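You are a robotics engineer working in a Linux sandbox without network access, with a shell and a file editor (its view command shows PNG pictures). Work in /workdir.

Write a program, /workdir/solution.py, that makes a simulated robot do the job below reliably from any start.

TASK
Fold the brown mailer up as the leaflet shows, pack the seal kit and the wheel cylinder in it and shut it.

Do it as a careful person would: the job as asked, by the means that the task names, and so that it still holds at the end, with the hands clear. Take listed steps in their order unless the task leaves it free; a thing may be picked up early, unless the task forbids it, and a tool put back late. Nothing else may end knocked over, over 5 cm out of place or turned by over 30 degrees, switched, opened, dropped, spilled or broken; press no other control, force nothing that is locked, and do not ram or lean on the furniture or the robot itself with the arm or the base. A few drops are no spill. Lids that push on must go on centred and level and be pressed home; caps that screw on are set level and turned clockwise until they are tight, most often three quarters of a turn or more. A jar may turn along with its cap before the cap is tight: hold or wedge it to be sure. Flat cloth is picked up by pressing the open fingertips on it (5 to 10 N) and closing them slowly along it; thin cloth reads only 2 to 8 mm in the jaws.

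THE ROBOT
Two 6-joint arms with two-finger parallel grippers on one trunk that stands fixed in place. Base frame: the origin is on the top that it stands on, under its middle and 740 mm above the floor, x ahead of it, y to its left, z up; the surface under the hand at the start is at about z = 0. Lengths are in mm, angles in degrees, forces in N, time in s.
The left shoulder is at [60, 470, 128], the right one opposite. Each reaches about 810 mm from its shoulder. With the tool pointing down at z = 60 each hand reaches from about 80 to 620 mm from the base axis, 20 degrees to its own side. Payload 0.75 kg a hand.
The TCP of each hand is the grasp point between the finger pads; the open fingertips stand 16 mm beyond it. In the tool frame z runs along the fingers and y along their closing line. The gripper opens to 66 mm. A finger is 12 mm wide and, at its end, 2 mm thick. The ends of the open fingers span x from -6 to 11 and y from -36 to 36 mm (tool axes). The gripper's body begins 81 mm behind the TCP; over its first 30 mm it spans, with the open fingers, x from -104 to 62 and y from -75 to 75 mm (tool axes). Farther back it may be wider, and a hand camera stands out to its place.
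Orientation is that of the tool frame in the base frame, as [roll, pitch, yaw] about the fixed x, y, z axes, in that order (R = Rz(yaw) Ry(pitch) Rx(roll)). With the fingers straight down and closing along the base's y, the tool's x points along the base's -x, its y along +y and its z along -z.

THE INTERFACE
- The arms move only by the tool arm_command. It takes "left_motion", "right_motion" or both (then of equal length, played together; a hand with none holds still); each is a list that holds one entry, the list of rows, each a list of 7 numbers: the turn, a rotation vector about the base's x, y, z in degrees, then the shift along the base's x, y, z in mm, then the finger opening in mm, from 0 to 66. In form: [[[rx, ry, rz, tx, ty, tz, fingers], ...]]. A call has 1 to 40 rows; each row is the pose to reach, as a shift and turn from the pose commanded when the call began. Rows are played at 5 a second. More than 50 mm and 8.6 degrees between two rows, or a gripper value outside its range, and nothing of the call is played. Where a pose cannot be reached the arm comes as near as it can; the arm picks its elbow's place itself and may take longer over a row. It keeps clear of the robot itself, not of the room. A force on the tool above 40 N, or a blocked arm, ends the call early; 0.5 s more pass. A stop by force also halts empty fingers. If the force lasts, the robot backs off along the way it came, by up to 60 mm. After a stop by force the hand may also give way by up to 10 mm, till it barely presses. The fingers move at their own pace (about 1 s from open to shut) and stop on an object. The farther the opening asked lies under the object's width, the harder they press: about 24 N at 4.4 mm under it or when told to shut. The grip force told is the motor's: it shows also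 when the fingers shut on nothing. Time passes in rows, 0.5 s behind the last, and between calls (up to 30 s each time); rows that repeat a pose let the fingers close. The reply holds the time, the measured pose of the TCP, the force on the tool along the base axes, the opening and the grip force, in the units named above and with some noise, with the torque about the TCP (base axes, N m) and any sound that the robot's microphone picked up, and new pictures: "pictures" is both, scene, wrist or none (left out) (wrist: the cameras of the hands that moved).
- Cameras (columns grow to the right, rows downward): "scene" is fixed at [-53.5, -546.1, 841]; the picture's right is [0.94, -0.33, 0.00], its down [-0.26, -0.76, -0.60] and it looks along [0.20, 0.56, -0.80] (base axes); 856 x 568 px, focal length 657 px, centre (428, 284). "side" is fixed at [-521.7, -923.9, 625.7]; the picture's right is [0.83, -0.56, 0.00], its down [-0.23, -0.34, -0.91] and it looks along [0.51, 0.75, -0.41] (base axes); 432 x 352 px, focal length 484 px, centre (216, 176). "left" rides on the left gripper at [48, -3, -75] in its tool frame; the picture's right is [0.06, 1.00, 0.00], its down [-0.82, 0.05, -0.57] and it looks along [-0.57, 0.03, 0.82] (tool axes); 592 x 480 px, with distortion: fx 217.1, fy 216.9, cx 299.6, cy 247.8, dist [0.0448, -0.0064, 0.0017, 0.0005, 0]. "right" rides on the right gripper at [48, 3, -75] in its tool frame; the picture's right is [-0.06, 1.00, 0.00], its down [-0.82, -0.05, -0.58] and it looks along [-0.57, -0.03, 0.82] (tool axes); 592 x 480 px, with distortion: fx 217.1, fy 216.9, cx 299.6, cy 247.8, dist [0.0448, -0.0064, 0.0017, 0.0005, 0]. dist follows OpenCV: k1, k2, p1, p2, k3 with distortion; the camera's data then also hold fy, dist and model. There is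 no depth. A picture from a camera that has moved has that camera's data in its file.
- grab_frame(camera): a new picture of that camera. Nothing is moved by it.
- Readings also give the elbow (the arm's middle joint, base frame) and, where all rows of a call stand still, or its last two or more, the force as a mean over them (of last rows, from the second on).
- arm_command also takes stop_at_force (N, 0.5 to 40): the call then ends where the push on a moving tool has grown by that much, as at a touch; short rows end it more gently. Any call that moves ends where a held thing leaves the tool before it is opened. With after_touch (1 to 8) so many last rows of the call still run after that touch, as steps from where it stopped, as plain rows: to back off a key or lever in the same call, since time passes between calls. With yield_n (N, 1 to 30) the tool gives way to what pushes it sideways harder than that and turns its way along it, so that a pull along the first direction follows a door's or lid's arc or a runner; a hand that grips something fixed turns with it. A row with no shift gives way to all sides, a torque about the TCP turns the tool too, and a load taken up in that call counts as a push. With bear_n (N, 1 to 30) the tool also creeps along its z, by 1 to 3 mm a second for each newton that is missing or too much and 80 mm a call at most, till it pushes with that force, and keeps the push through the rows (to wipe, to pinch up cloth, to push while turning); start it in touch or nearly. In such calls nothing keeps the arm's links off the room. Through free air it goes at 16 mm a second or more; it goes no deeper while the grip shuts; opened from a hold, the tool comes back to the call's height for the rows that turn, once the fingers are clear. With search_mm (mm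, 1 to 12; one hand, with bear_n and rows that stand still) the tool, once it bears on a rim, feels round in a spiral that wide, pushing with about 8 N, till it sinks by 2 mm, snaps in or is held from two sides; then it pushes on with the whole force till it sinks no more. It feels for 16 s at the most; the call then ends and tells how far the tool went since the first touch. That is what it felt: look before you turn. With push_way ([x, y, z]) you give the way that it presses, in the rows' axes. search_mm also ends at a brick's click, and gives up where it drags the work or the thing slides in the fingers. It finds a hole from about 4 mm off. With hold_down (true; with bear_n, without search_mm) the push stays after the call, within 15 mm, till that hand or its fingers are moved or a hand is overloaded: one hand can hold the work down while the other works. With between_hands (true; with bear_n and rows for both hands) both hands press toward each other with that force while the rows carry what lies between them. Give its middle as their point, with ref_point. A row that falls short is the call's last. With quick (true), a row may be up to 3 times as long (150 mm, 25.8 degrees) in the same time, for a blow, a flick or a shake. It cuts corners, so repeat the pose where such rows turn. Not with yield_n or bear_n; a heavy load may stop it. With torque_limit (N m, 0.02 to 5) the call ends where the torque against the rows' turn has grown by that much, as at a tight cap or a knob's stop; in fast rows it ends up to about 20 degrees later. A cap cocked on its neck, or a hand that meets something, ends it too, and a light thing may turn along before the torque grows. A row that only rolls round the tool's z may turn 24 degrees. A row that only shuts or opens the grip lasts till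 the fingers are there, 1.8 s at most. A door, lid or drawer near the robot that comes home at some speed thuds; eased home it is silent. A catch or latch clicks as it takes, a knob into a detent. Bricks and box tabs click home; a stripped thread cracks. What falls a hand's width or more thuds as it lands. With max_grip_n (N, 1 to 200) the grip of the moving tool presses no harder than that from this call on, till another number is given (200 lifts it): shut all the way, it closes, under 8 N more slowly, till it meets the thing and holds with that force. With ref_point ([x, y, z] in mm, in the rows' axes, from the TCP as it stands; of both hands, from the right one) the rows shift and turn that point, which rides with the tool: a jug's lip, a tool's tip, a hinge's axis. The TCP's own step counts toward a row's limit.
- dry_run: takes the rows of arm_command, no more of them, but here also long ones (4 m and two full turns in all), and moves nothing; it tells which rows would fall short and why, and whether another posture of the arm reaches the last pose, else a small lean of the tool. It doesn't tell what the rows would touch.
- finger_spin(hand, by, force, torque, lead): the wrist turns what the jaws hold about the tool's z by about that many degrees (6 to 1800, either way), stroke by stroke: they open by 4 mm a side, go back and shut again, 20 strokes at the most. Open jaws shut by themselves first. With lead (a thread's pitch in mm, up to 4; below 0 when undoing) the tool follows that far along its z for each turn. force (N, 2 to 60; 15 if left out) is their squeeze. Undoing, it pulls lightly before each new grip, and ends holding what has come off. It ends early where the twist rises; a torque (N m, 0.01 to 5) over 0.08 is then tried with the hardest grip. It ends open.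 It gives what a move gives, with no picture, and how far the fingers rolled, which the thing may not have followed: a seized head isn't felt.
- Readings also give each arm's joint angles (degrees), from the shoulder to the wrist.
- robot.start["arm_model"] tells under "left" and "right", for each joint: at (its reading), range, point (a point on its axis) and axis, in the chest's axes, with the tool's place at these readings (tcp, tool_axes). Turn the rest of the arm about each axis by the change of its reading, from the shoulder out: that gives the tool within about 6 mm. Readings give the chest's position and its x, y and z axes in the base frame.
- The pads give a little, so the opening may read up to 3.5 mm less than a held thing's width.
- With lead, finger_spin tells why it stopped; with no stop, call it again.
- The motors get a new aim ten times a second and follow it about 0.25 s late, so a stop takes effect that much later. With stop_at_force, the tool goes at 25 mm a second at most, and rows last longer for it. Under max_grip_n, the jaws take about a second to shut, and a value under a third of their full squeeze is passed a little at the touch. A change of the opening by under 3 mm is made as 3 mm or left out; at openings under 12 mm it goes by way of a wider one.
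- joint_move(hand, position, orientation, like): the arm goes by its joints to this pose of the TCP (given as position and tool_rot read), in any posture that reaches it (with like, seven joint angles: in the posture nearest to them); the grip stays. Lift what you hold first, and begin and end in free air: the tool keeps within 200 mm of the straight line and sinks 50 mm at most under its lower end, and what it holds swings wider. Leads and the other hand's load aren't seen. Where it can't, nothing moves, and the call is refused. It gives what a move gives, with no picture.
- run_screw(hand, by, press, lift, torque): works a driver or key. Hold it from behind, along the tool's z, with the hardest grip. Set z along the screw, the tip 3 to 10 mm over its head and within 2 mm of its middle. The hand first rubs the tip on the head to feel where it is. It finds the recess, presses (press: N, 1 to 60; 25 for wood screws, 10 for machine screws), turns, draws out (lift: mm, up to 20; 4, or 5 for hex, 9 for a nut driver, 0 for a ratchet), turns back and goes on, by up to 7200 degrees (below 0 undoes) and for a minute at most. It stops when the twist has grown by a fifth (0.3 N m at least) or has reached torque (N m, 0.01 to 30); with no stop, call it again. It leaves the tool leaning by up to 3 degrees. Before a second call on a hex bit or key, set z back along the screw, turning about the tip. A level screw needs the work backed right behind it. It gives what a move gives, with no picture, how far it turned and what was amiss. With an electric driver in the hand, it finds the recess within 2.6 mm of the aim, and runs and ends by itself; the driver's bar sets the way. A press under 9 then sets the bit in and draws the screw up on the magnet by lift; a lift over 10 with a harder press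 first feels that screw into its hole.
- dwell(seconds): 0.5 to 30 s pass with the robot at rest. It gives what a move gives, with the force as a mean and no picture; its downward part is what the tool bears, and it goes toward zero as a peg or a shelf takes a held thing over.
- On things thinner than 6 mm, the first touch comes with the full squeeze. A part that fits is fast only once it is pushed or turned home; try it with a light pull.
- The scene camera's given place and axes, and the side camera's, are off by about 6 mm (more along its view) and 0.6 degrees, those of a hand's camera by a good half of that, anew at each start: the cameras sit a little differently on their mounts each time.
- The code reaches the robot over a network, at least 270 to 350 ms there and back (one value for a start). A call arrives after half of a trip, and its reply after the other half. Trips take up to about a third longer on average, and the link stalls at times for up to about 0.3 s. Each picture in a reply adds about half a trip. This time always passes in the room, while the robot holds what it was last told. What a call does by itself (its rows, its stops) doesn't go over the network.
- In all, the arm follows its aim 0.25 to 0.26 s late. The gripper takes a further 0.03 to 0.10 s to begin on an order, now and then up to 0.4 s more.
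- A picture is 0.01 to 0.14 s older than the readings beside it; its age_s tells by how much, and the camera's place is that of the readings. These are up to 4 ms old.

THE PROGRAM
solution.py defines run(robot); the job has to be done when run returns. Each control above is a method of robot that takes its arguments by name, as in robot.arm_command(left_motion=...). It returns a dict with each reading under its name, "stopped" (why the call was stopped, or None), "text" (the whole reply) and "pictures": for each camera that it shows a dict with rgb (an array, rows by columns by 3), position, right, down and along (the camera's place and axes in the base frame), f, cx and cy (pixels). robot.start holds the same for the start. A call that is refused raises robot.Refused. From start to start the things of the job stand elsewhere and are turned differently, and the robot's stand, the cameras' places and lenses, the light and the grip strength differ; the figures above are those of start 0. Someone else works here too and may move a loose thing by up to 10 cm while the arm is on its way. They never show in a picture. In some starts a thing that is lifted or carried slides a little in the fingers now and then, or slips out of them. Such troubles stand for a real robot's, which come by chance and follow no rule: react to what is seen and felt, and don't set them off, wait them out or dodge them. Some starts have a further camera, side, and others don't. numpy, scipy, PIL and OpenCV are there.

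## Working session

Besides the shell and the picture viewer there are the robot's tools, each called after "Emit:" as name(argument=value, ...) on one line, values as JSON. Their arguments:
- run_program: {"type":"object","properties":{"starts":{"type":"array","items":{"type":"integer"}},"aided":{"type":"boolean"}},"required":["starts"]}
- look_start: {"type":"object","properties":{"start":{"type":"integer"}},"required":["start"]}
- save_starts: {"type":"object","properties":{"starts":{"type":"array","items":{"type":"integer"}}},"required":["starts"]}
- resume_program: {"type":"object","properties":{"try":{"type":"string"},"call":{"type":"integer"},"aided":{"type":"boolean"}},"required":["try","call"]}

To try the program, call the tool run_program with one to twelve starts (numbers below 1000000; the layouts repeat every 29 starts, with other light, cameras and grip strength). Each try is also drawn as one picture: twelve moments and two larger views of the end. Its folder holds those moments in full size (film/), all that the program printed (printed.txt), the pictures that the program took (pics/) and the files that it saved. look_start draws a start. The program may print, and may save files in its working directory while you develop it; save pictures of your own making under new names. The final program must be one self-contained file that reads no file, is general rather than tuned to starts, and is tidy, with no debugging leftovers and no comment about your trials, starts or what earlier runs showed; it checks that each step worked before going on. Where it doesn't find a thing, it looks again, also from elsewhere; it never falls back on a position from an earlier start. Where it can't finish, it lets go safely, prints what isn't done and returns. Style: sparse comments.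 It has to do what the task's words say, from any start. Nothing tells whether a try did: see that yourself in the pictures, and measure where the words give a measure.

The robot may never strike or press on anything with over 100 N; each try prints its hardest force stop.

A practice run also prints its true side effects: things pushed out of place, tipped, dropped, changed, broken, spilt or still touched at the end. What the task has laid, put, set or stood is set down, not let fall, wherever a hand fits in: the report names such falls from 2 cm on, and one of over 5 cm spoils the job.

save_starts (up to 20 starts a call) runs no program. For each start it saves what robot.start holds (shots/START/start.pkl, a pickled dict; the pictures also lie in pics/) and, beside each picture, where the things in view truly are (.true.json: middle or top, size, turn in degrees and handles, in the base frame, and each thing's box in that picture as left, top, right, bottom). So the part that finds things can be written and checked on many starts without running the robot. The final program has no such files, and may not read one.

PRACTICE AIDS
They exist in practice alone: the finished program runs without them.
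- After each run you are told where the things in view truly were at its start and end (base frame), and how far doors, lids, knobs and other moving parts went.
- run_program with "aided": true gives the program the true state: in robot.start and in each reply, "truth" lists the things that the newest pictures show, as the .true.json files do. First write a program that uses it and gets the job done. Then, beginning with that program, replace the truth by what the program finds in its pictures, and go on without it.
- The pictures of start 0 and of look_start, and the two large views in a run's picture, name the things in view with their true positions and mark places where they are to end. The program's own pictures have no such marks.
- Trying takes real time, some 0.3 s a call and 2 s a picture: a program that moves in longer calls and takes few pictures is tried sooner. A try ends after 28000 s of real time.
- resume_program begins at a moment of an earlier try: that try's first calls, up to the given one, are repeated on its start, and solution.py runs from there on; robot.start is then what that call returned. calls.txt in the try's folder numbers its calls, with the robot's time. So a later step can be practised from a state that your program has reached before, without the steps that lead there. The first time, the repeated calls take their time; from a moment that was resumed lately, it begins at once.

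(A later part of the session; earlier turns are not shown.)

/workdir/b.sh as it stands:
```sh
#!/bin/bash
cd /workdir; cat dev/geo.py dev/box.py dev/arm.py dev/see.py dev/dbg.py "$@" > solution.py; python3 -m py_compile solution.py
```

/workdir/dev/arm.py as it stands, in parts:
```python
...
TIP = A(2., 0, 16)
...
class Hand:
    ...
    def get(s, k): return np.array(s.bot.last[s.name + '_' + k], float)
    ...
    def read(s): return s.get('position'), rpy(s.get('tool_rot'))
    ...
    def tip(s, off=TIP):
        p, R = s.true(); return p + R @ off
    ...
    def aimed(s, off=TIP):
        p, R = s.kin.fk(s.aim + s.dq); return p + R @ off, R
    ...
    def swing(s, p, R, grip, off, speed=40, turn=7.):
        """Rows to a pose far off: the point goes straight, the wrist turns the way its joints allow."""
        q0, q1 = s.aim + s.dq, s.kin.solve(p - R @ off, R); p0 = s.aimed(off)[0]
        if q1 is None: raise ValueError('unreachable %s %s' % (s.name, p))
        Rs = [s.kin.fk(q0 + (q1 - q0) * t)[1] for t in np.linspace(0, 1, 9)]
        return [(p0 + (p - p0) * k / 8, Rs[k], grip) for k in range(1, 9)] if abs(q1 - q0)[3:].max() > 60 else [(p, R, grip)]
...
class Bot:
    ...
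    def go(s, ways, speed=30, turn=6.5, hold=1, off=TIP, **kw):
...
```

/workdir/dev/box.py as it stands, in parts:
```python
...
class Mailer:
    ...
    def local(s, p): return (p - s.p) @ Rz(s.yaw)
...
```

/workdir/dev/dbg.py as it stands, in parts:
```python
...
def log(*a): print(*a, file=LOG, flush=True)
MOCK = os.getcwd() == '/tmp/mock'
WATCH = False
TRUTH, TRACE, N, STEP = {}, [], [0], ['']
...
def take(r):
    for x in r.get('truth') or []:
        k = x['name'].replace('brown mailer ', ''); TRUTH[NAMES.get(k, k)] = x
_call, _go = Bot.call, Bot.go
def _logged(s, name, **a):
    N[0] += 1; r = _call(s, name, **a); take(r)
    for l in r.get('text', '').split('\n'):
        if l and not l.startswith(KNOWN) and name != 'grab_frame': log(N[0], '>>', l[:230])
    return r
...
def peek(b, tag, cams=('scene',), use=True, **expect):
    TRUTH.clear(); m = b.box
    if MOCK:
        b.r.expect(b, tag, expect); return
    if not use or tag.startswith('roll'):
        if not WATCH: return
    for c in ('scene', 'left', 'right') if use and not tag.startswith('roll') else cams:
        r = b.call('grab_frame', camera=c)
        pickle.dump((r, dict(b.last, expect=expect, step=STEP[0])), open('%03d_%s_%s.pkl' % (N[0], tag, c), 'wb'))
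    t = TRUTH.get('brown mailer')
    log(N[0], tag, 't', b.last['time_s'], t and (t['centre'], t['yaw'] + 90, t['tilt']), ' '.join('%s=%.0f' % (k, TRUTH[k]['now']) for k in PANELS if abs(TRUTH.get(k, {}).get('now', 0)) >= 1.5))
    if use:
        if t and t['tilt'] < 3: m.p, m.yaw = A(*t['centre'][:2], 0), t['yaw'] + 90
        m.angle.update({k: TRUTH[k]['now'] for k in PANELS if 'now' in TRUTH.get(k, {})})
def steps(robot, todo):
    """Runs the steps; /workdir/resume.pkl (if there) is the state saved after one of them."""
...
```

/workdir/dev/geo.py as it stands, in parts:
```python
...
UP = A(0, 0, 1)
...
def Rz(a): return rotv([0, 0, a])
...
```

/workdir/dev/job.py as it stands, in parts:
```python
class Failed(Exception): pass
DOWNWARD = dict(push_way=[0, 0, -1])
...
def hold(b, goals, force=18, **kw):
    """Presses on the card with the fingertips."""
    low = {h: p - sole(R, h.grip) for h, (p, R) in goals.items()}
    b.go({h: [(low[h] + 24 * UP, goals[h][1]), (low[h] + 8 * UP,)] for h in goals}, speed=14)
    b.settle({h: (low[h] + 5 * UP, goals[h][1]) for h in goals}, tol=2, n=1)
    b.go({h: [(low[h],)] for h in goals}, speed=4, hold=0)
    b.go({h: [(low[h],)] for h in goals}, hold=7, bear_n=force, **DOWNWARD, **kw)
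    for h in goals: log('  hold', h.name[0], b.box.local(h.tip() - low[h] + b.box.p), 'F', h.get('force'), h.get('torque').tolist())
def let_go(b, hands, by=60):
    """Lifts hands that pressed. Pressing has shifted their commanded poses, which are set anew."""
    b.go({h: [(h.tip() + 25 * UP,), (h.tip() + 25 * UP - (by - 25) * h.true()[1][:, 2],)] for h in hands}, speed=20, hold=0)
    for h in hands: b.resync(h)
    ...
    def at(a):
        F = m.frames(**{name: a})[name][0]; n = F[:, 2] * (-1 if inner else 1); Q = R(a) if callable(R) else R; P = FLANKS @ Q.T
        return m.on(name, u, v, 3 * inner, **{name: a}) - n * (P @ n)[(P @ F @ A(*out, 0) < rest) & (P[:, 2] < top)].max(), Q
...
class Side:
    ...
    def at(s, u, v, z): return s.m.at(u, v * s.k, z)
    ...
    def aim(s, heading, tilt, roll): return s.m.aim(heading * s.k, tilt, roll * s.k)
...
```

Emit:
run_program(starts=[6,10,14,21], aided=true)

```text
start 6: the program ran to its end; ended at 207 s after 129 calls; force stops 0; side effects: none; picture: runs/076_start6/film.png
truly, at the start (base frame, mm): brown mailer middle [47.0, 202.0, 2.0], turned -77.0 degrees; seal kit middle [134.0, -272.0, 20.0], turned -115.0 degrees; brown mailer inside top [51.0, 203.0, 3.0], turned -77.0 degrees; wheel cylinder middle [47.0, -232.0, 25.0], turned -115.0 degrees; box leaflet middle [555.0, 134.0, 133.0], turned -79.0 degrees; brown mailer tuck flap middle [286.0, 257.0, 2.0], turned to -0.0 degrees (shut 90.0, open 0.0); brown mailer right lid wing middle [231.0, 141.0, 2.0], turned to 0.0 degrees (shut 90.0, open 0.0); brown mailer right back ear middle [151.0, 116.0, 2.0], turned to 0.0 degrees (shut 90.0, open 0.0); brown mailer left lid wing middle [186.0, 337.0, 2.0], turned to 0.0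 degrees (shut 90.0, open 0.0); brown mailer lid middle [209.0, 239.0, 2.0], turned to -0.0 degrees (shut 90.0, open 0.0); brown mailer right inner wall middle [89.0, 15.0, 2.0], turned to -0.0 degrees (shut 90.0, open 0.0); brown mailer right wall top middle [82.0, 49.0, 2.0], turned to -0.0 degrees (shut 90.0, open 0.0); brown mailer right outer wall middle [74.0, 84.0, 2.0], turned to -0.0 degrees (shut 90.0, open 0.0); blue shorts middle [345.0, -374.0, 33.0], its own corners (two of the hem, then the upper outer ends) [[337.0, -426.0, 1.0], [454.0, -421.0, 1.0], [468.0, -313.0, 3.0], [319.0, -286.0, 3.0]], the middle of its top edge [424.0, -358.0, 1.0], 18% lying open; brown mailer left back ear middle [103.0, 325.0, 2.0], turned to 0.0 degrees (shut 90.0, open 0.0); brown mailer back wall middle [129.0, 221.0, 2.0], turned to -0.0 degrees (shut 90.0, open 0.0)
truly, at the end (base frame, mm): brown mailer middle [147.0, 149.0, 2.0], turned -37.0 degrees; seal kit middle [134.0, -272.0, 20.0], turned -115.0 degrees; brown mailer inside top [149.0, 153.0, 3.0], turned -37.0 degrees; wheel cylinder middle [47.0, -232.0, 25.0], turned -115.0 degrees; brown mailer tuck flap middle [295.0, 344.0, 9.0], turned to 15.9 degrees (shut 90.0, open 0.0); brown mailer lid middle [248.0, 282.0, 2.0], turned to 0.0 degrees (shut 90.0, open 0.0); brown mailer right lid wing middle [328.0, 221.0, 2.0], turned to 0.3 degrees (shut 90.0, open 0.0); brown mailer left lid wing middle [167.0, 343.0, 2.0], turned to 0.1 degrees (shut 90.0, open 0.0); brown mailer back wall middle [198.0, 216.0, 2.0], turned to -0.0 degrees (shut 90.0, open 0.0); brown mailer right back ear middle [282.0, 150.0, 2.0], turned to 0.2 degrees (shut 90.0, open 0.0); brown mailer left back ear middle [111.0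, 280.0, 2.0], turned to 0.1 degrees (shut 90.0, open 0.0); brown mailer right inner wall middle [299.0, 34.0, 9.0], turned to 13.2 degrees (shut 90.0, open 0.0); blue shorts middle [345.0, -374.0, 33.0], its own corners (two of the hem, then the upper outer ends) [[337.0, -426.0, 1.0], [454.0, -421.0, 1.0], [468.0, -313.0, 3.0], [319.0, -286.0, 3.0]], the middle of its top edge [424.0, -358.0, 1.0], 18% lying open; brown mailer right front ear middle [183.0, 19.0, 7.0], turned to 0.1 degrees (shut 90.0, open 0.0); brown mailer right wall top middle [271.0, 54.0, 2.0], turned to -0.3 degrees (shut 90.0, open 0.0); goods board middle [93.0, -253.0, 6.0], turned -115.0 degrees
truly, parts that move: brown mailer tuck flap turns from 90 (shut) to 0 (open) degrees: -0 at the start, -0 to 40 on the way, 15.9 at the end; brown mailer right lid wing turns from 90 (shut) to 0 (open) degrees: 0 at the start, 0 to 0.3 on the way, 0.3 at the end; brown mailer right back ear turns from 90 (shut) to 0 (open) degrees: 0 at the start, -0.4 to 0.2 on the way, 0.2 at the end; brown mailer left lid wing turns from 90 (shut) to 0 (open) degrees: 0 at the start, 0 to 0.1 on the way, 0.1 at the end; brown mailer lid turns from 90 (shut) to 0 (open) degrees: -0 at the start, -0.2 to 0.1 on the way, 0 at the end; brown mailer right inner wall turns from 90 (shut) to 0 (open) degrees: -0 at the start, -0 to 36.8 on the way, 13.2 at the end; brown mailer right wall top turns from 90 (shut) to 0 (open) degrees: -0 at the start, -1 to 1.2 on the way, -0.3 at the end; brown mailer right outer wall turns from 90 (shut) to 0 (open) degrees: -0 at the start, -0.1 to 0.2 on the way, 0 at the end

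start 10: the program ran to its end; ended at 81 s after 52 calls; force stops 1, the hardest at 40 N; side effects: none; picture: runs/076_start10/film.png
truly, at the start (base frame, mm): brown mailer middle [161.0, 155.0, 2.0], turned -122.0 degrees; seal kit middle [102.0, -274.0, 20.0], turned -140.0 degrees; brown mailer inside top [164.0, 153.0, 3.0], turned -122.0 degrees; wheel cylinder middle [41.0, -200.0, 25.0], turned -141.0 degrees; brown mailer left lid wing middle [355.0, 153.0, 2.0], turned to 0.0 degrees (shut 90.0, open 0.0); brown mailer lid middle [302.0, 67.0, 2.0], turned to -0.0 degrees (shut 90.0, open 0.0); brown mailer left back ear middle [288.0, 203.0, 2.0], turned to 0.0 degrees (shut 90.0, open 0.0); brown mailer tuck flap middle [369.0, 26.0, 2.0], turned to -0.0 degrees (shut 90.0, open 0.0); brown mailer back wall middle [232.0, 111.0, 2.0], turned to -0.0 degrees (shut 90.0, open 0.0); brown mailer right lid wing middle [249.0, -18.0, 2.0], turned to 0.0 degrees (shut 90.0, open 0.0); box leaflet middle [553.0, 152.0, 133.0], turned -77.0 degrees; brown mailer left outer wall middle [225.0, 258.0, 2.0], turned to -0.0 degrees (shut 90.0, open 0.0); brown mailer right back ear middle [174.0, 20.0, 2.0], turned to 0.0 degrees (shut 90.0, open 0.0); brown mailer left wall top middle [244.0, 288.0, 2.0], turned to -0.0 degrees (shut 90.0, open 0.0); brown mailer left inner wall middle [262.0, 318.0, 2.0], turned to -0.0 degrees (shut 90.0, open 0.0); blue shorts middle [345.0, -374.0, 33.0], its own corners (two of the hem, then the upper outer ends) [[337.0, -426.0, 1.0], [454.0, -421.0, 1.0], [468.0, -313.0, 3.0], [319.0, -286.0, 3.0]], the middle of its top edge [424.0, -358.0, 1.0], 18% lying open
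truly, at the end (base frame, mm): brown mailer middle [123.0, 175.0, 2.0], turned -47.0 degrees; seal kit middle [102.0, -274.0, 20.0], turned -140.0 degrees; brown mailer inside top [126.0, 178.0, 3.0], turned -47.0 degrees; wheel cylinder middle [41.0, -200.0, 25.0], turned -141.0 degrees; brown mailer lid middle [245.0, 289.0, 2.0], turned to 0.1 degrees (shut 90.0, open 0.0); brown mailer right back ear middle [257.0, 153.0, 2.0], turned to 0.4 degrees (shut 90.0, open 0.0); brown mailer left lid wing middle [175.0, 362.0, 2.0], turned to 0.3 degrees (shut 90.0, open 0.0); brown mailer right wall top middle [230.0, 61.0, 2.0], turned to 0.5 degrees (shut 90.0, open 0.0); brown mailer right inner wall middle [254.0, 35.0, 2.0], turned to 0.0 degrees (shut 90.0, open 0.0); brown mailer right outer wall middle [206.0, 87.0, 2.0], turned to 0.0 degrees (shut 90.0, open 0.0); brown mailer back wall middle [185.0, 233.0, 2.0], turned to -0.1 degrees (shut 90.0, open 0.0); brown mailer tuck flap middle [302.0, 343.0, 2.0], turned to 0.3 degrees (shut 90.0, open 0.0); brown mailer left back ear middle [110.0, 310.0, 2.0], turned to 0.4 degrees (shut 90.0, open 0.0); brown mailer right lid wing middle [313.0, 215.0, 2.0], turned to 0.3 degrees (shut 90.0, open 0.0); brown mailer right front ear middle [136.0, 40.0, 2.0], turned to 0.2 degrees (shut 90.0, open 0.0); brown mailer left outer wall middle [40.0, 263.0, 2.0], turned to 0.1 degrees (shut 90.0, open 0.0)
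truly, parts that move: brown mailer left lid wing turns from 90 (shut) to 0 (open) degrees: 0 at the start, 0 to 0.3 on the way, 0.3 at the end; brown mailer lid turns from 90 (shut) to 0 (open) degrees: -0 at the start, -0 to 0.1 on the way, 0.1 at the end; brown mailer left back ear turns from 90 (shut) to 0 (open) degrees: 0 at the start, 0 to 0.4 on the way, 0.4 at the end; brown mailer tuck flap turns from 90 (shut) to 0 (open) degrees: -0 at the start, -0 to 0.3 on the way, 0.3 at the end; brown mailer back wall turns from 90 (shut) to 0 (open) degrees: -0 at the start, -0.1 to -0 on the way, -0.1 at the end; brown mailer right lid wing turns from 90 (shut) to 0 (open) degrees: 0 at the start, 0 to 0.3 on the way, 0.3 at the end; brown mailer left outer wall turns from 90 (shut) to 0 (open) degrees: -0 at the start, -0 to 0.1 on the way, 0.1 at the end; brown mailer right back ear turns from 90 (shut) to 0 (open) degrees: 0 at the start, -0.1 to 0.4 on the way, 0.4 at the end

start 14: the program ran to its end; ended at 96 s after 69 calls; force stops 1, the hardest at 40 N; side effects: parcel flap is still touched; picture: runs/076_start14/film.png
truly, at the start (base frame, mm): brown mailer middle [87.0, 186.0, 2.0], turned -98.0 degrees; seal kit middle [151.0, -272.0, 20.0], turned -100.0 degrees; brown mailer inside top [91.0, 186.0, 3.0], turned -98.0 degrees; wheel cylinder middle [56.0, -255.0, 25.0], turned -100.0 degrees; brown mailer right lid wing middle [236.0, 62.0, 2.0], turned to 0.0 degrees (shut 90.0, open 0.0); brown mailer lid middle [251.0, 162.0, 2.0], turned to -0.0 degrees (shut 90.0, open 0.0); brown mailer tuck flap middle [329.0, 150.0, 2.0], turned to -0.0 degrees (shut 90.0, open 0.0); brown mailer back wall middle [170.0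, 174.0, 2.0], turned to -0.0 degrees (shut 90.0, open 0.0); brown mailer right back ear middle [153.0, 68.0, 2.0], turned to 0.0 degrees (shut 90.0, open 0.0); blue shorts middle [345.0, -374.0, 33.0], its own corners (two of the hem, then the upper outer ends) [[337.0, -426.0, 1.0], [454.0, -421.0, 1.0], [468.0, -313.0, 3.0], [319.0, -286.0, 3.0]], the middle of its top edge [424.0, -358.0, 1.0], 18% lying open; brown mailer left lid wing middle [266.0, 262.0, 2.0], turned to 0.0 degrees (shut 90.0, open 0.0); brown mailer left back ear middle [184.0, 281.0, 2.0], turned to 0.0 degrees (shut 90.0, open 0.0); goods board middle [106.0, -264.0, 6.0], turned -100.0 degrees; box leaflet middle [535.0, 238.0, 133.0], turned -77.0 degrees; brown mailer right outer wall middle [69.0, 67.0, 2.0], turned to -0.0 degrees (shut 90.0, open 0.0); brown mailer right inner wall middle [59.0, -3.0, 2.0], turned to -0.0 degrees (shut 90.0, open 0.0)
truly, at the end (base frame, mm): brown mailer middle [127.0, 180.0, 2.0], turned -42.0 degrees; seal kit middle [151.0, -272.0, 20.0], turned -100.0 degrees; brown mailer inside top [130.0, 182.0, 3.0], turned -42.0 degrees; wheel cylinder middle [56.0, -255.0, 25.0], turned -100.0 degrees; brown mailer tuck flap middle [291.0, 362.0, 2.0], turned to 0.1 degrees (shut 90.0, open 0.0); brown mailer lid middle [238.0, 303.0, 2.0], turned to -0.2 degrees (shut 90.0, open 0.0); brown mailer right inner wall middle [270.0, 51.0, 2.0], turned to 0.1 degrees (shut 90.0, open 0.0); brown mailer left lid wing middle [163.0, 370.0, 2.0], turned to 0.5 degrees (shut 90.0, open 0.0); brown mailer right wall top middle [244.0, 75.0, 2.0], turned to -0.1 degrees (shut 90.0, open 0.0); brown mailer right outer wall middle [217.0, 99.0, 2.0], turned to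 -0.0 degrees (shut 90.0, open 0.0); brown mailer right back ear middle [262.0, 169.0, 2.0], turned to 0.2 degrees (shut 90.0, open 0.0); brown mailer back wall middle [183.0, 242.0, 2.0], turned to 0.1 degrees (shut 90.0, open 0.0); brown mailer right lid wing middle [313.0, 236.0, 2.0], turned to 0.3 degrees (shut 90.0, open 0.0); brown mailer left back ear middle [102.0, 313.0, 2.0], turned to 0.3 degrees (shut 90.0, open 0.0); brown mailer right front ear middle [152.0, 46.0, 2.0], turned to 0.2 degrees (shut 90.0, open 0.0); brown mailer left outer wall middle [37.0, 260.0, 2.0], turned to 0.0 degrees (shut 90.0, open 0.0)
truly, parts that move: brown mailer right lid wing turns from 90 (shut) to 0 (open) degrees: 0 at the start, 0 to 0.3 on the way, 0.3 at the end; brown mailer lid turns from 90 (shut) to 0 (open) degrees: -0 at the start, -0.2 to 0.2 on the way, -0.2 at the end; brown mailer tuck flap turns from 90 (shut) to 0 (open) degrees: -0 at the start, -0 to 0.2 on the way, 0.1 at the end; brown mailer back wall turns from 90 (shut) to 0 (open) degrees: -0 at the start, -0.1 to 0.1 on the way, 0.1 at the end; brown mailer right back ear turns from 90 (shut) to 0 (open) degrees: 0 at the start, -0.1 to 0.2 on the way, 0.2 at the end; brown mailer left lid wing turns from 90 (shut) to 0 (open) degrees: 0 at the start, 0 to 0.5 on the way, 0.5 at the end; brown mailer left back ear turns from 90 (shut) to 0 (open) degrees: 0 at the start, 0 to 0.3 on the way, 0.3 at the end; brown mailer right outer wall turns from 90 (shut) to 0 (open) degrees: -0 at the start, -0.1 to -0 on the way, -0 at the end

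start 21: the program ran to its end; ended at 203 s after 132 calls; force stops 0; side effects: none; picture: runs/076_start21/film.png
truly, at the start (base frame, mm): brown mailer middle [164.0, 188.0, 2.0], turned -90.0 degrees; seal kit middle [139.0, -255.0, 20.0], turned 178.0 degrees; brown mailer inside top [168.0, 188.0, 3.0], turned -90.0 degrees; wheel cylinder middle [143.0, -159.0, 25.0], turned 178.0 degrees; brown mailer right lid wing middle [331.0, 87.0, 2.0], turned to 0.0 degrees (shut 90.0, open 0.0); brown mailer right back ear middle [247.0, 81.0, 2.0], turned to 0.0 degrees (shut 90.0, open 0.0); brown mailer right inner wall middle [165.0, -4.0, 2.0], turned to -0.0 degrees (shut 90.0, open 0.0); brown mailer right wall top middle [164.0, 31.0, 2.0], turned to -0.0 degrees (shut 90.0, open 0.0); brown mailer right outer wall middle [164.0, 67.0, 2.0], turned to -0.0 degrees (shut 90.0, open 0.0); brown mailer back wall middle [248.0, 188.0, 2.0], turned to -0.0 degrees (shut 90.0, open 0.0); brown mailer lid middle [331.0, 188.0, 2.0], turned to -0.0 degrees (shut 90.0, open 0.0); box leaflet middle [546.0, 171.0, 133.0], turned -104.0 degrees; brown mailer tuck flap middle [409.0, 188.0, 2.0], turned to -0.0 degrees (shut 90.0, open 0.0); brown mailer left back ear middle [247.0, 296.0, 2.0], turned to 0.0 degrees (shut 90.0, open 0.0); brown mailer left lid wing middle [330.0, 289.0, 2.0], turned to 0.0 degrees (shut 90.0, open 0.0); goods board middle [141.0, -210.0, 6.0], turned 178.0 degrees
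truly, at the end (base frame, mm): brown mailer middle [154.0, 146.0, 2.0], turned -41.0 degrees; seal kit middle [139.0, -255.0, 20.0], turned 178.0 degrees; brown mailer inside top [157.0, 149.0, 3.0], turned -41.0 degrees; wheel cylinder middle [143.0, -159.0, 25.0], turned 178.0 degrees; brown mailer tuck flap middle [314.0, 330.0, 9.0], turned to 15.8 degrees (shut 90.0, open 0.0); brown mailer lid middle [263.0, 272.0, 2.0], turned to -0.0 degrees (shut 90.0, open 0.0); brown mailer right lid wing middle [339.0, 205.0, 2.0], turned to 0.5 degrees (shut 90.0, open 0.0); brown mailer left lid wing middle [187.0, 338.0, 2.0], turned to 0.2 degrees (shut 90.0, open 0.0); brown mailer back wall middle [209.0, 210.0, 2.0], turned to -0.0 degrees (shut 90.0, open 0.0); brown mailer right back ear middle [289.0, 138.0, 2.0], turned to 0.5 degrees (shut 90.0, open 0.0); brown mailer left back ear middle [127.0, 279.0, 2.0], turned to 0.1 degrees (shut 90.0, open 0.0); goods board middle [141.0, -210.0, 6.0], turned 178.0 degrees; brown mailer right inner wall middle [298.0, 21.0, 8.0], turned to 12.0 degrees (shut 90.0, open 0.0); box leaflet middle [546.0, 171.0, 133.0], turned -104.0 degrees; brown mailer right front ear middle [182.0, 14.0, 9.0], turned to 0.1 degrees (shut 90.0, open 0.0); brown mailer right wall top middle [272.0, 43.0, 2.0], turned to -0.2 degrees (shut 90.0, open 0.0)
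truly, parts that move: brown mailer right lid wing turns from 90 (shut) to 0 (open) degrees: 0 at the start, 0 to 0.5 on the way, 0.5 at the end; brown mailer right back ear turns from 90 (shut) to 0 (open) degrees: 0 at the start, 0 to 0.5 on the way, 0.5 at the end; brown mailer right inner wall turns from 90 (shut) to 0 (open) degrees: -0 at the start, -0 to 34.7 on the way, 12 at the end; brown mailer right wall top turns from 90 (shut) to 0 (open) degrees: -0 at the start, -0.3 to 3.4 on the way, -0.2 at the end; brown mailer right outer wall turns from 90 (shut) to 0 (open) degrees: -0 at the start, -0.1 to 0.3 on the way, 0.1 at the end; brown mailer back wall turns from 90 (shut) to 0 (open) degrees: -0 at the start, -0.1 to 0.1 on the way, -0 at the end; brown mailer lid turns from 90 (shut) to 0 (open) degrees: -0 at the start, -0.2 to -0 on the way, -0 at the end; brown mailer tuck flap turns from 90 (shut) to 0 (open) degrees: -0 at the start, -0 to 41.1 on the way, 15.8 at the end
```

```bash
cd /workdir; ls -dt runs/* | head -4
```

```text
runs/076_start21
runs/076_start6
runs/076_start14
runs/076_start10
```

```bash
cd /workdir; for s in 6 10 14 21; do echo "#### $s"; grep -vE "^    (touch|set|level|down)|touch l|tour (left|right) True" runs/076_start$s/log.txt | cut -c1-260 | head -34; done
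```

```text
#### 6
== start
  cal [ 46.5 204.   13. ] 1443 1504 [ 0.8  0.1 -0.2 -2.4  0.4  1.7  4.9 -0.9  0.  -0.2 -0.1 -0. ] [ 0.5  0.2 -0.4 -0.7 -0.4 -0.7 -4.5  1.7  6.1  0.1 -0.2 -0. ] [ 0.   0.   0.   0.   0.   0.   5.8 -3.6 -0.7 -0.3  0.2  0.1] [1.9 1.3 1.4 0.5 0.4 0.4]
23 start t 34.4 ([47.0, 202.0, 2.0], 13.0, 0) 
== turn1
  stage 0.7 [118.2 166.    0. ] 41.0 [240.  60.   3.] [  70. -120.    3.] 213.62829089979942
27 above t 44.6 ([47.0, 202.0, 2.0], 13.0, 0) 
  hold l [ 0.4 -0.4 -0. ] F [ 1.  -0.3 24.8] [0.36, 0.58, -0.05]
  hold r [ 0.3  0.8 -1.9] F [1.  4.2 9.5] [-0.39, 0.11, 0.24]
32 moved l tip [243.1 114.1   3. ] err [ 5.7 -9.6 -0. ] F [-1. -7. 18.] w 0.0
32 moved r tip [ 168.3 -104.3    5.7] err [-9.6  7.7 -1.8] F [-18. -16.  10.] w 0.0
35 moved t 57.4 ([90.0, 188.0, 2.0], 33.0, 0) 
36 moved l tip [239.   64.8   3.2] err [ 2.3 -7.4  0.2] F [-11.   9.  21.] w 0.0
36 moved r tip [ 121.3 -132.8    5.7] err [-8.2 16.1 -1.8] F [-23.  -6.   9.] w 0.0
39 moved t 61.1 ([110.0, 173.0, 2.0], 40.0, 0) 
45 shifted t 67.0 ([113.0, 171.0, 2.0], 39.0, 0) 
  stage 1 [148. 166.   0.] 53.0 [240.  40.   3.] [ -30. -190.    3.] 348.6600767185594
49 above t 70.7 ([113.0, 171.0, 2.0], 39.0, 0) 
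  hold l [ 0.6 -0.2  0.3] F [ 3.7  0.6 12.3] [0.11, 0.26, -0.02]
  hold r [ 1.5  0.9 -1.5] F [ 2.8  1.1 10.6] [-0.28, 0.21, 0.26]
54 moved l tip [247.4  66.    3.2] err [  2.1 -10.3   0.2] F [  1. -16.  15.] w 0.0
54 moved r tip [  43.6 -204.     6.3] err [-2.4  4.9 -1.2] F [-20.  -4.   8.] w 0.0
57 moved t 82.2 ([129.0, 175.0, 2.0], 47.0, 0) 
58 moved l tip [243.4  47.3   3.3] err [  3.5 -10.4   0.3] F [  4. -15.  14.] w 0.0
58 moved r tip [  31.2 -216.7    6.3] err [-0.8  6.3 -1.2] F [-22.  -0.   9.] w 0.0
61 moved t 85.6 ([140.0, 173.0, 2.0], 51.0, 0) 
62 moved l tip [241.2  40.6   3.4] err [ 5.4 -8.6  0.4] F [ 4.  6. 18.] w 0.0
62 moved r tip [  18.2 -214.4    6. ] err [-0.4 10.5 -1.5] F [-21.   3.  10.] w 0.0
65 moved t 88.7 ([145.0, 171.0, 2.0], 53.0, 0) 
71 shifted t 94.4 ([146.0, 169.0, 2.0], 53.0, 0) 
== flips
76 before t 104.0 ([146.0, 169.0, 2.0], 53.0, 0) 
    nip out [ -28.5 -224.9   -0.2] in [ -28.2 -164.8    2.1] tilt 3.7 F [ 6. 10. 23.] w 60.2 10.7
    flip out [ -28.7 -211.4   38.6] in [ -28.8 -162.7    3.8] tilt 3.7 F [ -4. -15.  12.] w 59.9 9.2
91 let t 133.8 ([146.0, 163.0, 2.0], 53.0, 0) innerR=13
#### 10
== start
  cal [155.8 155.7 -31.8] 1633 1701 [ 0.6  0.7  0.  -1.6  0.5  1.8 -3.1  0.3  4.1  0.2  0.3 -0. ] [ 1.2  0.8 -0.2 -3.7  0.8 -0.6 -2.4  0.4  8.2 -0.1 -0.4 -0. ] [  0.    0.    0.    0.    0.    0.  -13.3   5.5   1.1   0.2   0.3   0.1] [1.9 2.4 3.3 1.3 1.2 1. ]
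23 start t 33.8 ([161.0, 155.0, 2.0], -32.0, 0) 
== turn1
  stage 0.5 [ 92. 166.   0.] 10.5 [40. 90.  3.] [  80. -120.    3.] 199.19410956874458
27 above t 43.8 ([161.0, 155.0, 2.0], -32.0, 0) 
  hold l [ 0.3  0.  -1.4] F [-0.3 -1.1 15.3] [0.45, 0.38, -0.11]
  hold r [ 1.  -0.4 -1.2] F [-1.9 -7.2  9.3] [-0.1, 0.1, 0.02]
32 moved l tip [-93.4  60.7   3.3] err [ 9.  -3.5  0.3] F [13. -2. 15.] w 0.0
32 moved r tip [ 64.4 -45.6   5.9] err [-5.7  5.7 -1.6] F [  2. -20.  11.] w 0.0
35 moved t 57.0 ([103.0, 171.0, 2.0], 6.0, 0) 
41 shifted t 62.7 ([102.0, 172.0, 2.0], 6.0, 0) 
  stage 1 [148. 166.   0.] 53.0 [160.  40.   3.] [  20. -150.    3.] 203.59314497744342
45 above t 66.4 ([102.0, 172.0, 2.0], 6.0, 0) 
  hold l [ 0.6  0.2 -2.2] F [-0.4  2.4 11.1] [0.18, 0.23, -0.01]
  hold r [-0.3  0.9 -0.9] F [-0.5 -4.4 11.3] [-0.29, 0.07, 0.14]
49 >> stopped in row 19 (right hand): the force on the tool passed its limit at 40 N (the readings are from after the stop); the commanded pose is now the measured one
FAILED stop
52 failed t 78.9 ([123.0, 175.0, 2.0], 43.0, 0) 
#### 14
== start
  cal [ 87.4 185.7  -8.2] 1523 1574 [ 0.1 -0.1 -0.3 -0.1  0.3  4.2  1.1  1.6 -3.2 -0.   0.1 -0.1] [-0.1  0.2 -0.   0.7 -0.6 -1.3  0.   2.4  3.4  0.2 -0.3 -0.1] [ 0.   0.   0.   0.   0.   0.   5.5  1.5 -4.3 -0.2 -0.2  0.5] [2.3 2.  1.8 0.7 0.8 0.7]
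23 start t 34.7 ([87.0, 186.0, 2.0], -8.0, 0) 
== turn1
  stage 0.7 [106.8 166.    0. ] 34.699999999999996 [120.  60.   3.] [  70. -120.    3.] 171.2895973254794
27 above t 45.0 ([87.0, 186.0, 2.0], -8.0, 0) 
  hold l [-0.6 -1.   0.4] F [ 1.  -3.5 12.8] [0.31, 0.15, -0.09]
  hold r [-1.   2.3 -1.3] F [ 0.1 -3.  10.9] [-0.25, 0.09, 0.14]
32 moved l tip [ 69.5 103.    3.6] err [ 7.8 -8.9  0.6] F [14. -8. 17.] w 0.0
32 moved r tip [140.  -43.9   5.8] err [-9.1  3.  -1.7] F [ -8. -21.  11.] w 0.0
35 moved t 58.3 ([84.0, 180.0, 2.0], 23.0, 0) 
36 moved l tip [114.   61.8   3.1] err [-1.5 -9.7  0.1] F [-6. 14. 23.] w 0.0
36 moved r tip [ 136.3 -100.3    2.9] err [-8.8  8.6 -4.6] F [-23. -15.  11.] w 0.0
39 moved t 62.1 ([91.0, 175.0, 2.0], 29.0, 0) 
40 moved l tip [117.4  56.8   3.1] err [-3.7 -6.9  0.1] F [-4. 13. 16.] w 0.0
40 moved r tip [ 142.4 -107.     3.1] err [-7.1 10.4 -4.4] F [-24. -12.   8.] w 0.0
43 moved t 65.5 ([96.0, 173.0, 2.0], 31.0, 0) 
49 shifted t 71.1 ([96.0, 173.0, 2.0], 31.0, 0) 
  stage 1 [148. 166.   0.] 53.0 [230.  40.   3.] [ -30. -190.    3.] 331.05837863809995
53 above t 75.1 ([96.0, 173.0, 2.0], 31.0, 0) 
  hold l [-0.5 -0.1  1.1] F [-0.6  1.5 11.4] [-0.03, 0.09, 0.1]
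  hold r [ 0.6  2.1 -1.4] F [-0.7 -2.  10.5] [-0.2, 0.12, 0.13]
58 moved l tip [238.6  87.9   4.2] err [ 3.6 -9.8  1.2] F [  4. -13.  15.] w 0.0
58 moved r tip [  87.3 -204.8    5.5] err [-1.8  5.9 -2. ] F [-18.  -5.   8.] w 0.0
61 moved t 87.3 ([120.0, 183.0, 2.0], 45.0, 0) 
62 moved l tip [228.5  42.6   4.3] err [ 1.6 -7.9  1.3] F [-9. 14. 22.] w 0.0
62 moved r tip [  47.5 -233.5    2.7] err [-3.7 10.3 -4.8] F [-23.   1.  11.] w 0.0
65 moved t 90.9 ([127.0, 180.0, 2.0], 48.0, 0) 
66 >> stopped in row 4 (right hand): the force on the tool passed its limit at 40 N (the readings are from after the stop); the commanded pose is now the measured one
FAILED stop
69 failed t 94.2 ([127.0, 180.0, 2.0], 48.0, 0) 
#### 21
== start
  cal [166.  187.6  -0.2] 1752 1824 [ 1.   0.2 -0.2 -1.3 -1.3  2.3  5.1  2.5  1.1  0.2 -0.2 -0.1] [ 0.7  0.6 -0.8 -2.9  0.7  2.7  3.   1.7 -6.  -0.1  0.1  0. ] [ 0.   0.   0.   0.   0.   0.   0.2 -3.3  2.1  0.2 -0.4 -0.3] [2.  1.8 2.2 0.6 0.5 0.5]
23 start t 33.6 ([164.0, 188.0, 2.0], 0.0, 0) 
== turn1
  stage 0.7 [110.8 166.    0. ] 37.099999999999994 [70. 70.  3.] [ -20. -210.    3.] 277.6122189681394
27 above t 43.7 ([164.0, 188.0, 2.0], 0.0, 0) 
  hold l [-0.7 -0.9 -0.1] F [ 1.3 -1.8 11.9] [0.16, 0.2, 0.06]
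  hold r [-0.5  1.3 -0.8] F [ 0.9 -0.5  9.2] [-0.18, 0.2, 0.21]
32 moved l tip [-40.2  70.9   2.8] err [ 4.6 -5.9 -0.2] F [10. -5. 14.] w 0.0
32 moved r tip [  57.8 -187.     6.4] err [-3.7  3.6 -1.1] F [-10. -12.  10.] w 0.0
35 moved t 56.5 ([122.0, 183.0, 2.0], 27.0, 0) 
36 moved l tip [ 4.  65.   2.6] err [ 0.7 -4.8 -0.4] F [11. 13. 15.] w 0.0
36 moved r tip [  28.4 -210.9    6.3] err [-1.7  6.5 -1.2] F [-15.  -5.  11.] w 0.0
39 moved t 60.0 ([111.0, 170.0, 2.0], 36.0, 0) 
45 shifted t 65.4 ([111.0, 169.0, 2.0], 37.0, 0) 
  stage 1 [148. 166.   0.] 53.0 [240.  40.   3.] [ -30. -190.    3.] 346.1762235619304
49 above t 69.7 ([111.0, 169.0, 2.0], 37.0, 0) 
  hold l [-0.5 -0.5 -0.1] F [ 2.5 -1.6 12.8] [0.15, 0.26, -0.06]
  hold r [ 1.4 -0.1 -1.1] F [-0.9 -1.5 10.7] [-0.24, 0.17, 0.24]
54 moved l tip [247.   73.9   3.1] err [  1.9 -11.8   0.1] F [  1. -14.  15.] w 0.0
54 moved r tip [  55.8 -201.7    6.4] err [-0.9  5.  -1.1] F [-18.  -3.  10.] w 0.0
57 moved t 80.8 ([128.0, 178.0, 2.0], 46.0, 0) 
58 moved l tip [238.1  49.    3.2] err [  3.3 -11.9   0.2] F [  6. -15.  13.] w 0.0
58 moved r tip [  37.8 -220.7    6.2] err [ 0.1  6.5 -1.3] F [-19.   1.  10.] w 0.0
61 moved t 84.0 ([139.0, 175.0, 2.0], 51.0, 0) 
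62 moved l tip [236.6  38.3   3.2] err [ 4.9 -8.9  0.2] F [ 3. 14. 22.] w 0.0
62 moved r tip [  20.4 -219.6    6.1] err [ 0.4 11.5 -1.4] F [-17.   6.  11.] w 0.0
65 moved t 87.0 ([143.0, 172.0, 2.0], 52.0, 0) 
66 moved l tip [234.9  37.8   3.2] err [ 5.  -7.2  0.3] F [ 5. 15. 17.] w 0.0
66 moved r tip [  20.2 -222.     6. ] err [ 1.9 11.8 -1.5] F [-16.   5.  11.] w 0.0
69 moved t 89.8 ([148.0, 167.0, 2.0], 53.0, 0) 
75 shifted t 95.3 ([149.0, 165.0, 2.0], 53.0, 0) 
== flips
80 before t 104.8 ([149.0, 165.0, 2.0], 53.0, 0) 
```

```bash
cd /workdir; python3 - <<'E'
s=open('dev/dbg.py').read()
s=s.replace("""    N[0] += 1; r = _call(s, name, **a); take(r)
""","""    N[0] += 1; r = _call(s, name, **a); take(r)
    if name == 'grab_frame' and STEP[0] == 'start' and not MOCK: pickle.dump((r, s.last), open('%03d_tour_%s.pkl' % (N[0], a['camera']), 'wb'))
""")
open('dev/dbg.py','w').write(s)
E
cat > dev/x2.py <<'E'
def exp(b):
    m, L, R = b.box, b.L, b.R; sg = 1
    for name, QL, QR, f, alone in (('base', aim(-10, 0, 0), aim(108, 30, 0), 8, 0), ('f14', aim(-10, 0, 0), aim(108, 30, 0), 14, 0), ('vert', aim(-10, 0, 0), aim(108, 0, 0), 8, 0), ('vert4', aim(-10, 0, 0), aim(108, 0, 0), 4, 0),
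                          ('roll90', aim(-10, 0, 0), aim(108, 20, -90), 8, 0), ('roll180', aim(-10, 0, 0), aim(-72, -20, 0), 8, 0), ('alone', aim(-10, 0, 0), aim(108, 30, 0), 14, 1), ('alonev', aim(-10, 0, 0), aim(108, 0, 0), 12, 1)):
        sg = 1 if m.yaw < m.y0 + 12 else -1
        c = m.at(20, -135, 3); goals = {L: (m.at(80, 70, 3), QL), R: (c, QR)}
        try:
            b.go({h: h.swing(p + 70 * UP, Q, 0, TIP) for h, (p, Q) in goals.items()}); hold(b, goals, 4)
            s0 = {h: m.local(h.tip()) for h in goals}; y0 = m.yaw; piv = L.tip() if alone else m.at(50, -30, 3)
            b.go({h: [(piv + Rz(sg * a) @ (h.aimed()[0] - piv),) for a in np.linspace(3, 24 if not alone else 18, 8)] for h in ([R] if alone else goals)}, bear_n=f, **DOWNWARD); F = [h.get('force').round() for h in goals]
            peek(b, 'moved', ('scene',)); log('RESULT', name, sg, 'turn', m.yaw - y0, 'slid', *(m.local(h.tip()) - s0[h] for h in goals), 'F', *F)
            let_go(b, goals, 50)
        except (Failed, ValueError) as e: log('RESULT', name, repr(e)); let_go(b, goals, 50)
        peek(b, 'free')
def note(b): b.box.y0 = b.box.yaw
def run(robot): steps(robot, [(f.__name__, f) for f in (start, note, exp)])
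E
sed -i "s/for c in ('scene', 'left', 'right') if use and not tag.startswith('roll') else cams:/for c in ALL if use and not tag.startswith('roll') else cams:/; s/^WATCH = False/WATCH, ALL = False, ('scene', 'left', 'right')/" dev/dbg.py; echo "ALL = ('scene',)" >> dev/x2.py; ./b.sh dev/job.py dev/x2.py; OWN=1 ./mock.py 0 | tail -5; OWN=1 ./mock.py 10 | tail -3;
```

```text
moved hh:10(rail/block)
free hh:11(rail/block)
mock ok
left [  16.  -63.   67.  -60.   38. -138.] [137.  19. 161.  76. 107.  64.] maxstep [ 9.  9. 10.  6.  7.  8.]
right [  46.  -16.   40.  -37.   27. -105.] [ 81.  43. 124.  43.  99. 128.] maxstep [ 5. 11. 20.  9. 12. 13.]
mock ok
left [  16.  -62.   82.  -60.   38. -138.] [137.  17. 161.  76. 107.  64.] maxstep [9. 9. 9. 6. 7. 8.]
right [  50.  -16.   40.  -37.   27. -105.] [ 83.  37. 124.  44.  99. 142.] maxstep [ 5. 11. 20. 11. 12. 13.]
```

Emit:
run_program(starts=[10,29], aided=true)

```text
start 10: the program ran to its end; ended at 184 s after 109 calls; force stops 0; side effects: none; picture: runs/077_start10/film.png
truly, at the start (base frame, mm): brown mailer middle [161.0, 155.0, 2.0], turned -122.0 degrees; seal kit middle [102.0, -274.0, 20.0], turned -140.0 degrees; brown mailer inside top [164.0, 153.0, 3.0], turned -122.0 degrees; wheel cylinder middle [41.0, -200.0, 25.0], turned -141.0 degrees; brown mailer left lid wing middle [355.0, 153.0, 2.0], turned to 0.0 degrees (shut 90.0, open 0.0); brown mailer lid middle [302.0, 67.0, 2.0], turned to -0.0 degrees (shut 90.0, open 0.0); brown mailer left back ear middle [288.0, 203.0, 2.0], turned to 0.0 degrees (shut 90.0, open 0.0); brown mailer tuck flap middle [369.0, 26.0, 2.0], turned to -0.0 degrees (shut 90.0, open 0.0); brown mailer back wall middle [232.0, 111.0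, 2.0], turned to -0.0 degrees (shut 90.0, open 0.0); brown mailer right lid wing middle [249.0, -18.0, 2.0], turned to 0.0 degrees (shut 90.0, open 0.0); box leaflet middle [553.0, 152.0, 133.0], turned -77.0 degrees; brown mailer left outer wall middle [225.0, 258.0, 2.0], turned to -0.0 degrees (shut 90.0, open 0.0); brown mailer right back ear middle [174.0, 20.0, 2.0], turned to 0.0 degrees (shut 90.0, open 0.0); brown mailer left wall top middle [244.0, 288.0, 2.0], turned to -0.0 degrees (shut 90.0, open 0.0); brown mailer left inner wall middle [262.0, 318.0, 2.0], turned to -0.0 degrees (shut 90.0, open 0.0); blue shorts middle [345.0, -374.0, 33.0], its own corners (two of the hem, then the upper outer ends) [[337.0, -426.0, 1.0], [454.0, -421.0, 1.0], [468.0, -313.0, 3.0], [319.0, -286.0, 3.0]], the middle of its top edge [424.0, -358.0, 1.0], 18% lying open
truly, at the end (base frame, mm): brown mailer middle [147.0, 150.0, 2.0], turned -101.0 degrees; seal kit middle [102.0, -274.0, 20.0], turned -140.0 degrees; brown mailer inside top [151.0, 149.0, 3.0], turned -101.0 degrees; wheel cylinder middle [41.0, -200.0, 25.0], turned -141.0 degrees; brown mailer left back ear middle [249.0, 239.0, 2.0], turned to 0.2 degrees (shut 90.0, open 0.0); brown mailer right outer wall middle [123.0, 31.0, 2.0], turned to -0.0 degrees (shut 90.0, open 0.0); brown mailer right wall top middle [116.0, -4.0, 2.0], turned to 0.9 degrees (shut 90.0, open 0.0); brown mailer right back ear middle [207.0, 28.0, 2.0], turned to 0.4 degrees (shut 90.0, open 0.0); brown mailer back wall middle [229.0, 133.0, 2.0], turned to 0.0 degrees (shut 90.0, open 0.0); brown mailer right inner wall middle [109.0, -38.0, 2.0], turned to -0.0 degrees (shut 90.0, open 0.0); brown mailer left lid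 wing middle [330.0, 216.0, 2.0], turned to 0.2 degrees (shut 90.0, open 0.0); brown mailer left outer wall middle [171.0, 268.0, 2.0], turned to 0.0 degrees (shut 90.0, open 0.0); brown mailer lid middle [310.0, 117.0, 2.0], turned to -0.0 degrees (shut 90.0, open 0.0); brown mailer right front ear middle [45.0, 60.0, 2.0], turned to 0.2 degrees (shut 90.0, open 0.0); brown mailer left wall top middle [178.0, 303.0, 2.0], turned to -0.0 degrees (shut 90.0, open 0.0); brown mailer right lid wing middle [290.0, 18.0, 2.0], turned to 0.3 degrees (shut 90.0, open 0.0)
truly, parts that move: brown mailer left lid wing turns from 90 (shut) to 0 (open) degrees: 0 at the start, 0 to 0.2 on the way, 0.2 at the end; brown mailer lid turns from 90 (shut) to 0 (open) degrees: -0 at the start, -0 to 0.2 on the way, -0 at the end; brown mailer left back ear turns from 90 (shut) to 0 (open) degrees: 0 at the start, 0 to 0.2 on the way, 0.2 at the end; brown mailer tuck flap turns from 90 (shut) to 0 (open) degrees: -0 at the start, -0 to -0 on the way, -0 at the end; brown mailer back wall turns from 90 (shut) to 0 (open) degrees: -0 at the start, -0 to -0 on the way, 0 at the end; brown mailer right lid wing turns from 90 (shut) to 0 (open) degrees: 0 at the start, 0 to 0.3 on the way, 0.3 at the end; brown mailer left outer wall turns from 90 (shut) to 0 (open) degrees: -0 at the start, -0 to 0.2 on the way, 0 at the end; brown mailer right back ear turns from 90 (shut) to 0 (open) degrees: 0 at the start, 0 to 0.4 on the way, 0.4 at the end

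start 29: the program ran to its end; ended at 177 s after 109 calls; force stops 0; side effects: none; picture: runs/077_start29/film.png
truly, at the start (base frame, mm): brown mailer middle [159.0, 145.0, 2.0], turned -79.0 degrees; seal kit middle [77.0, -302.0, 20.0], turned 164.0 degrees; brown mailer inside top [163.0, 146.0, 3.0], turned -79.0 degrees; wheel cylinder middle [104.0, -210.0, 25.0], turned 164.0 degrees; brown mailer right lid wing middle [341.0, 77.0, 2.0], turned to 0.0 degrees (shut 90.0, open 0.0); brown mailer right back ear middle [260.0, 55.0, 2.0], turned to 0.0 degrees (shut 90.0, open 0.0); brown mailer lid middle [322.0, 177.0, 2.0], turned to -0.0 degrees (shut 90.0, open 0.0); brown mailer tuck flap middle [399.0, 191.0, 2.0], turned to -0.0 degrees (shut 90.0, open 0.0); brown mailer back wall middle [241.0, 161.0, 2.0], turned to -0.0 degrees (shut 90.0, open 0.0); blue shorts middle [346.0, -374.0, 33.0], its own corners (two of the hem, then the upper outer ends) [[337.0, -426.0, 1.0], [454.0, -421.0, 1.0], [468.0, -313.0, 3.0], [319.0, -286.0, 3.0]], the middle of its top edge [424.0, -357.0, 1.0], 18% lying open; box leaflet middle [577.0, 128.0, 133.0], turned -96.0 degrees; brown mailer right outer wall middle [182.0, 26.0, 2.0], turned to -0.0 degrees (shut 90.0, open 0.0); brown mailer right wall top middle [188.0, -9.0, 2.0], turned to -0.0 degrees (shut 90.0, open 0.0); brown mailer right inner wall middle [195.0, -43.0, 2.0], turned to -0.0 degrees (shut 90.0, open 0.0); brown mailer left lid wing middle [303.0, 275.0, 2.0], turned to 0.0 degrees (shut 90.0, open 0.0); brown mailer left back ear middle [219.0, 266.0, 2.0], turned to 0.0 degrees (shut 90.0, open 0.0)
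truly, at the end (base frame, mm): brown mailer middle [177.0, 129.0, 2.0], turned -74.0 degrees; seal kit middle [77.0, -302.0, 20.0], turned 164.0 degrees; brown mailer inside top [181.0, 130.0, 3.0], turned -74.0 degrees; wheel cylinder middle [104.0, -210.0, 25.0], turned 164.0 degrees; brown mailer right outer wall middle [210.0, 13.0, 2.0], turned to -0.0 degrees (shut 90.0, open 0.0); brown mailer right wall top middle [220.0, -22.0, 2.0], turned to 0.8 degrees (shut 90.0, open 0.0); brown mailer left back ear middle [227.0, 255.0, 2.0], turned to 0.2 degrees (shut 90.0, open 0.0); brown mailer right inner wall middle [230.0, -55.0, 2.0], turned to -0.0 degrees (shut 90.0, open 0.0); brown mailer right back ear middle [286.0, 48.0, 2.0], turned to 0.5 degrees (shut 90.0, open 0.0); brown mailer back wall middle [258.0, 152.0, 2.0], turned to 0.0 degrees (shut 90.0, open 0.0); brown mailer left lid wing middle [310.0, 272.0, 2.0], turned to 0.3 degrees (shut 90.0, open 0.0); brown mailer right front ear middle [127.0, 3.0, 2.0], turned to 0.0 degrees (shut 90.0, open 0.0); brown mailer left outer wall middle [144.0, 246.0, 2.0], turned to 0.0 degrees (shut 90.0, open 0.0); brown mailer lid middle [337.0, 175.0, 2.0], turned to -0.0 degrees (shut 90.0, open 0.0); brown mailer left wall top middle [135.0, 280.0, 2.0], turned to 0.0 degrees (shut 90.0, open 0.0); brown mailer right lid wing middle [365.0, 78.0, 2.0], turned to 0.2 degrees (shut 90.0, open 0.0)
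truly, parts that move: brown mailer right lid wing turns from 90 (shut) to 0 (open) degrees: 0 at the start, 0 to 0.2 on the way, 0.2 at the end; brown mailer right back ear turns from 90 (shut) to 0 (open) degrees: 0 at the start, 0 to 0.5 on the way, 0.5 at the end; brown mailer lid turns from 90 (shut) to 0 (open) degrees: -0 at the start, -0 to 0.1 on the way, -0 at the end; brown mailer tuck flap turns from 90 (shut) to 0 (open) degrees: -0 at the start, -0 to -0 on the way, -0 at the end; brown mailer back wall turns from 90 (shut) to 0 (open) degrees: -0 at the start, -0 to -0 on the way, 0 at the end; brown mailer right outer wall turns from 90 (shut) to 0 (open) degrees: -0 at the start, -0.1 to -0 on the way, -0 at the end; brown mailer right wall top turns from 90 (shut) to 0 (open) degrees: -0 at the start, -0 to 1.1 on the way, 0.8 at the end; brown mailer right inner wall turns from 90 (shut) to 0 (open) degrees: -0 at the start, -0 to -0 on the way, -0 at the end
```

```bash
cd /workdir; grep -hE "RESULT|cal|>>" runs/077_start{10,29}/log.txt | cut -c1-250
```

```text
  cal [155.8 155.7 -31.8] 1645 1707 [ 0.6  0.6  0.1 -1.6  0.5  1.8 -2.9  0.2  4.1  0.2  0.3 -0. ] [ 1.2  0.8 -0.2 -3.7  0.8 -0.6 -2.4  0.5  8.3 -0.1 -0.4 -0. ] [  0.    0.    0.    0.    0.    0.  -13.4   5.4   1.1   0.2   0.3   0.1] [1.9 2.4 3.4 1.3
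RESULT base 1 turn 14.0 slid [-1.6 -0.   0.7] [ 4.9 -0.1 -0.2] F [ 13. -10.  14.] [-5.  9. 12.]
RESULT f14 -1 turn -20.0 slid [-0.7  0.2 -0.6] [-17.3  16.    0.7] F [-9. 16. 18.] [  0. -22.  17.]
RESULT vert 1 turn 14.0 slid [-2.4 -1.2  0.6] [ 5.6 -0.7  0.2] F [ 13. -11.  14.] [-5. 15. 14.]
RESULT vert4 1 turn 13.0 slid [-4.2  0.2  0.6] [13.9  0.1 -0.3] F [13. -7. 12.] [-4. 14. 11.]
RESULT roll90 -1 turn -17.0 slid [ 1.2 -0.2 -0.4] [-20.9  20.    0.4] F [-9. 14. 12.] [  1. -18.  10.]
RESULT roll180 1 turn 14.0 slid [-1.5 -0.8  0.6] [ 5.7  0.4 -0.2] F [14. -7. 15.] [-6.  9. 11.]
RESULT alone -1 turn -12.0 slid [ 0.2 -3.3 -0.2] [-17.1  16.2   0.9] F [0. 2. 6.] [  3. -16.  16.]
RESULT alonev 1 turn 10.0 slid [ 0.7 -0.2  0.2] [ 8.3 -0.1 -0.5] F [0. 2. 8.] [-6. 14. 17.]
  cal [160.6 146.7  10.4] 1756 1781 [ 1.2  0.2 -0.1 -2.4 -1.1 -1.7 -2.6 -0.5  2.3  0.2  0.3  0. ] [-0.3  0.3  0.2 -0.   0.2 -3.7 -2.7  1.7  3.7  0.2 -0.4 -0.1] [ 0.   0.   0.   0.   0.   0.  -0.6  1.2  4.2  0.4  0.3 -0.4] [1.6 1.4 1.5 0.5 0.6 0.4]
RESULT base 1 turn 16.0 slid [-4.9 -2.4  0.4] [15.4  2.9 -0.2] F [10. -1. 16.] [-12. -15.  10.]
RESULT f14 -1 turn -14.0 slid [ 2.2 -3.8 -0.2] [-6.2  7.8  0.3] F [-14.  17.  19.] [14.  1. 16.]
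RESULT vert 1 turn 17.0 slid [-3.6 -2.7  0.4] [10.4  3.2 -0.3] F [11. -0. 14.] [ -8. -13.  13.]
RESULT vert4 -1 turn -16.0 slid [ 8.1 -4.9 -0.2] [-4.6  3.8  0.4] F [-11.  12.  11.] [10. 12.  9.]
RESULT roll90 1 turn 17.0 slid [-2.8 -2.2  0.4] [13.2  4.9 -0.3] F [ 9. -3. 13.] [-12. -16.  11.]
RESULT roll180 -1 turn -15.0 slid [ 3.8 -3.8 -0.4] [-4.4  5.   0.4] F [-12.  14.  13.] [13.  5. 13.]
RESULT alone 1 turn 11.0 slid [-1.3 -0.9  0.1] [17.   1.8 -0.5] F [ 1.  5. 15.] [-16. -17.  17.]
RESULT alonev -1 turn -8.0 slid [0.9 0.4 0. ] [-5.6  2.6 -0.1] F [ 0.  2. 16.] [15.  3. 17.]
```

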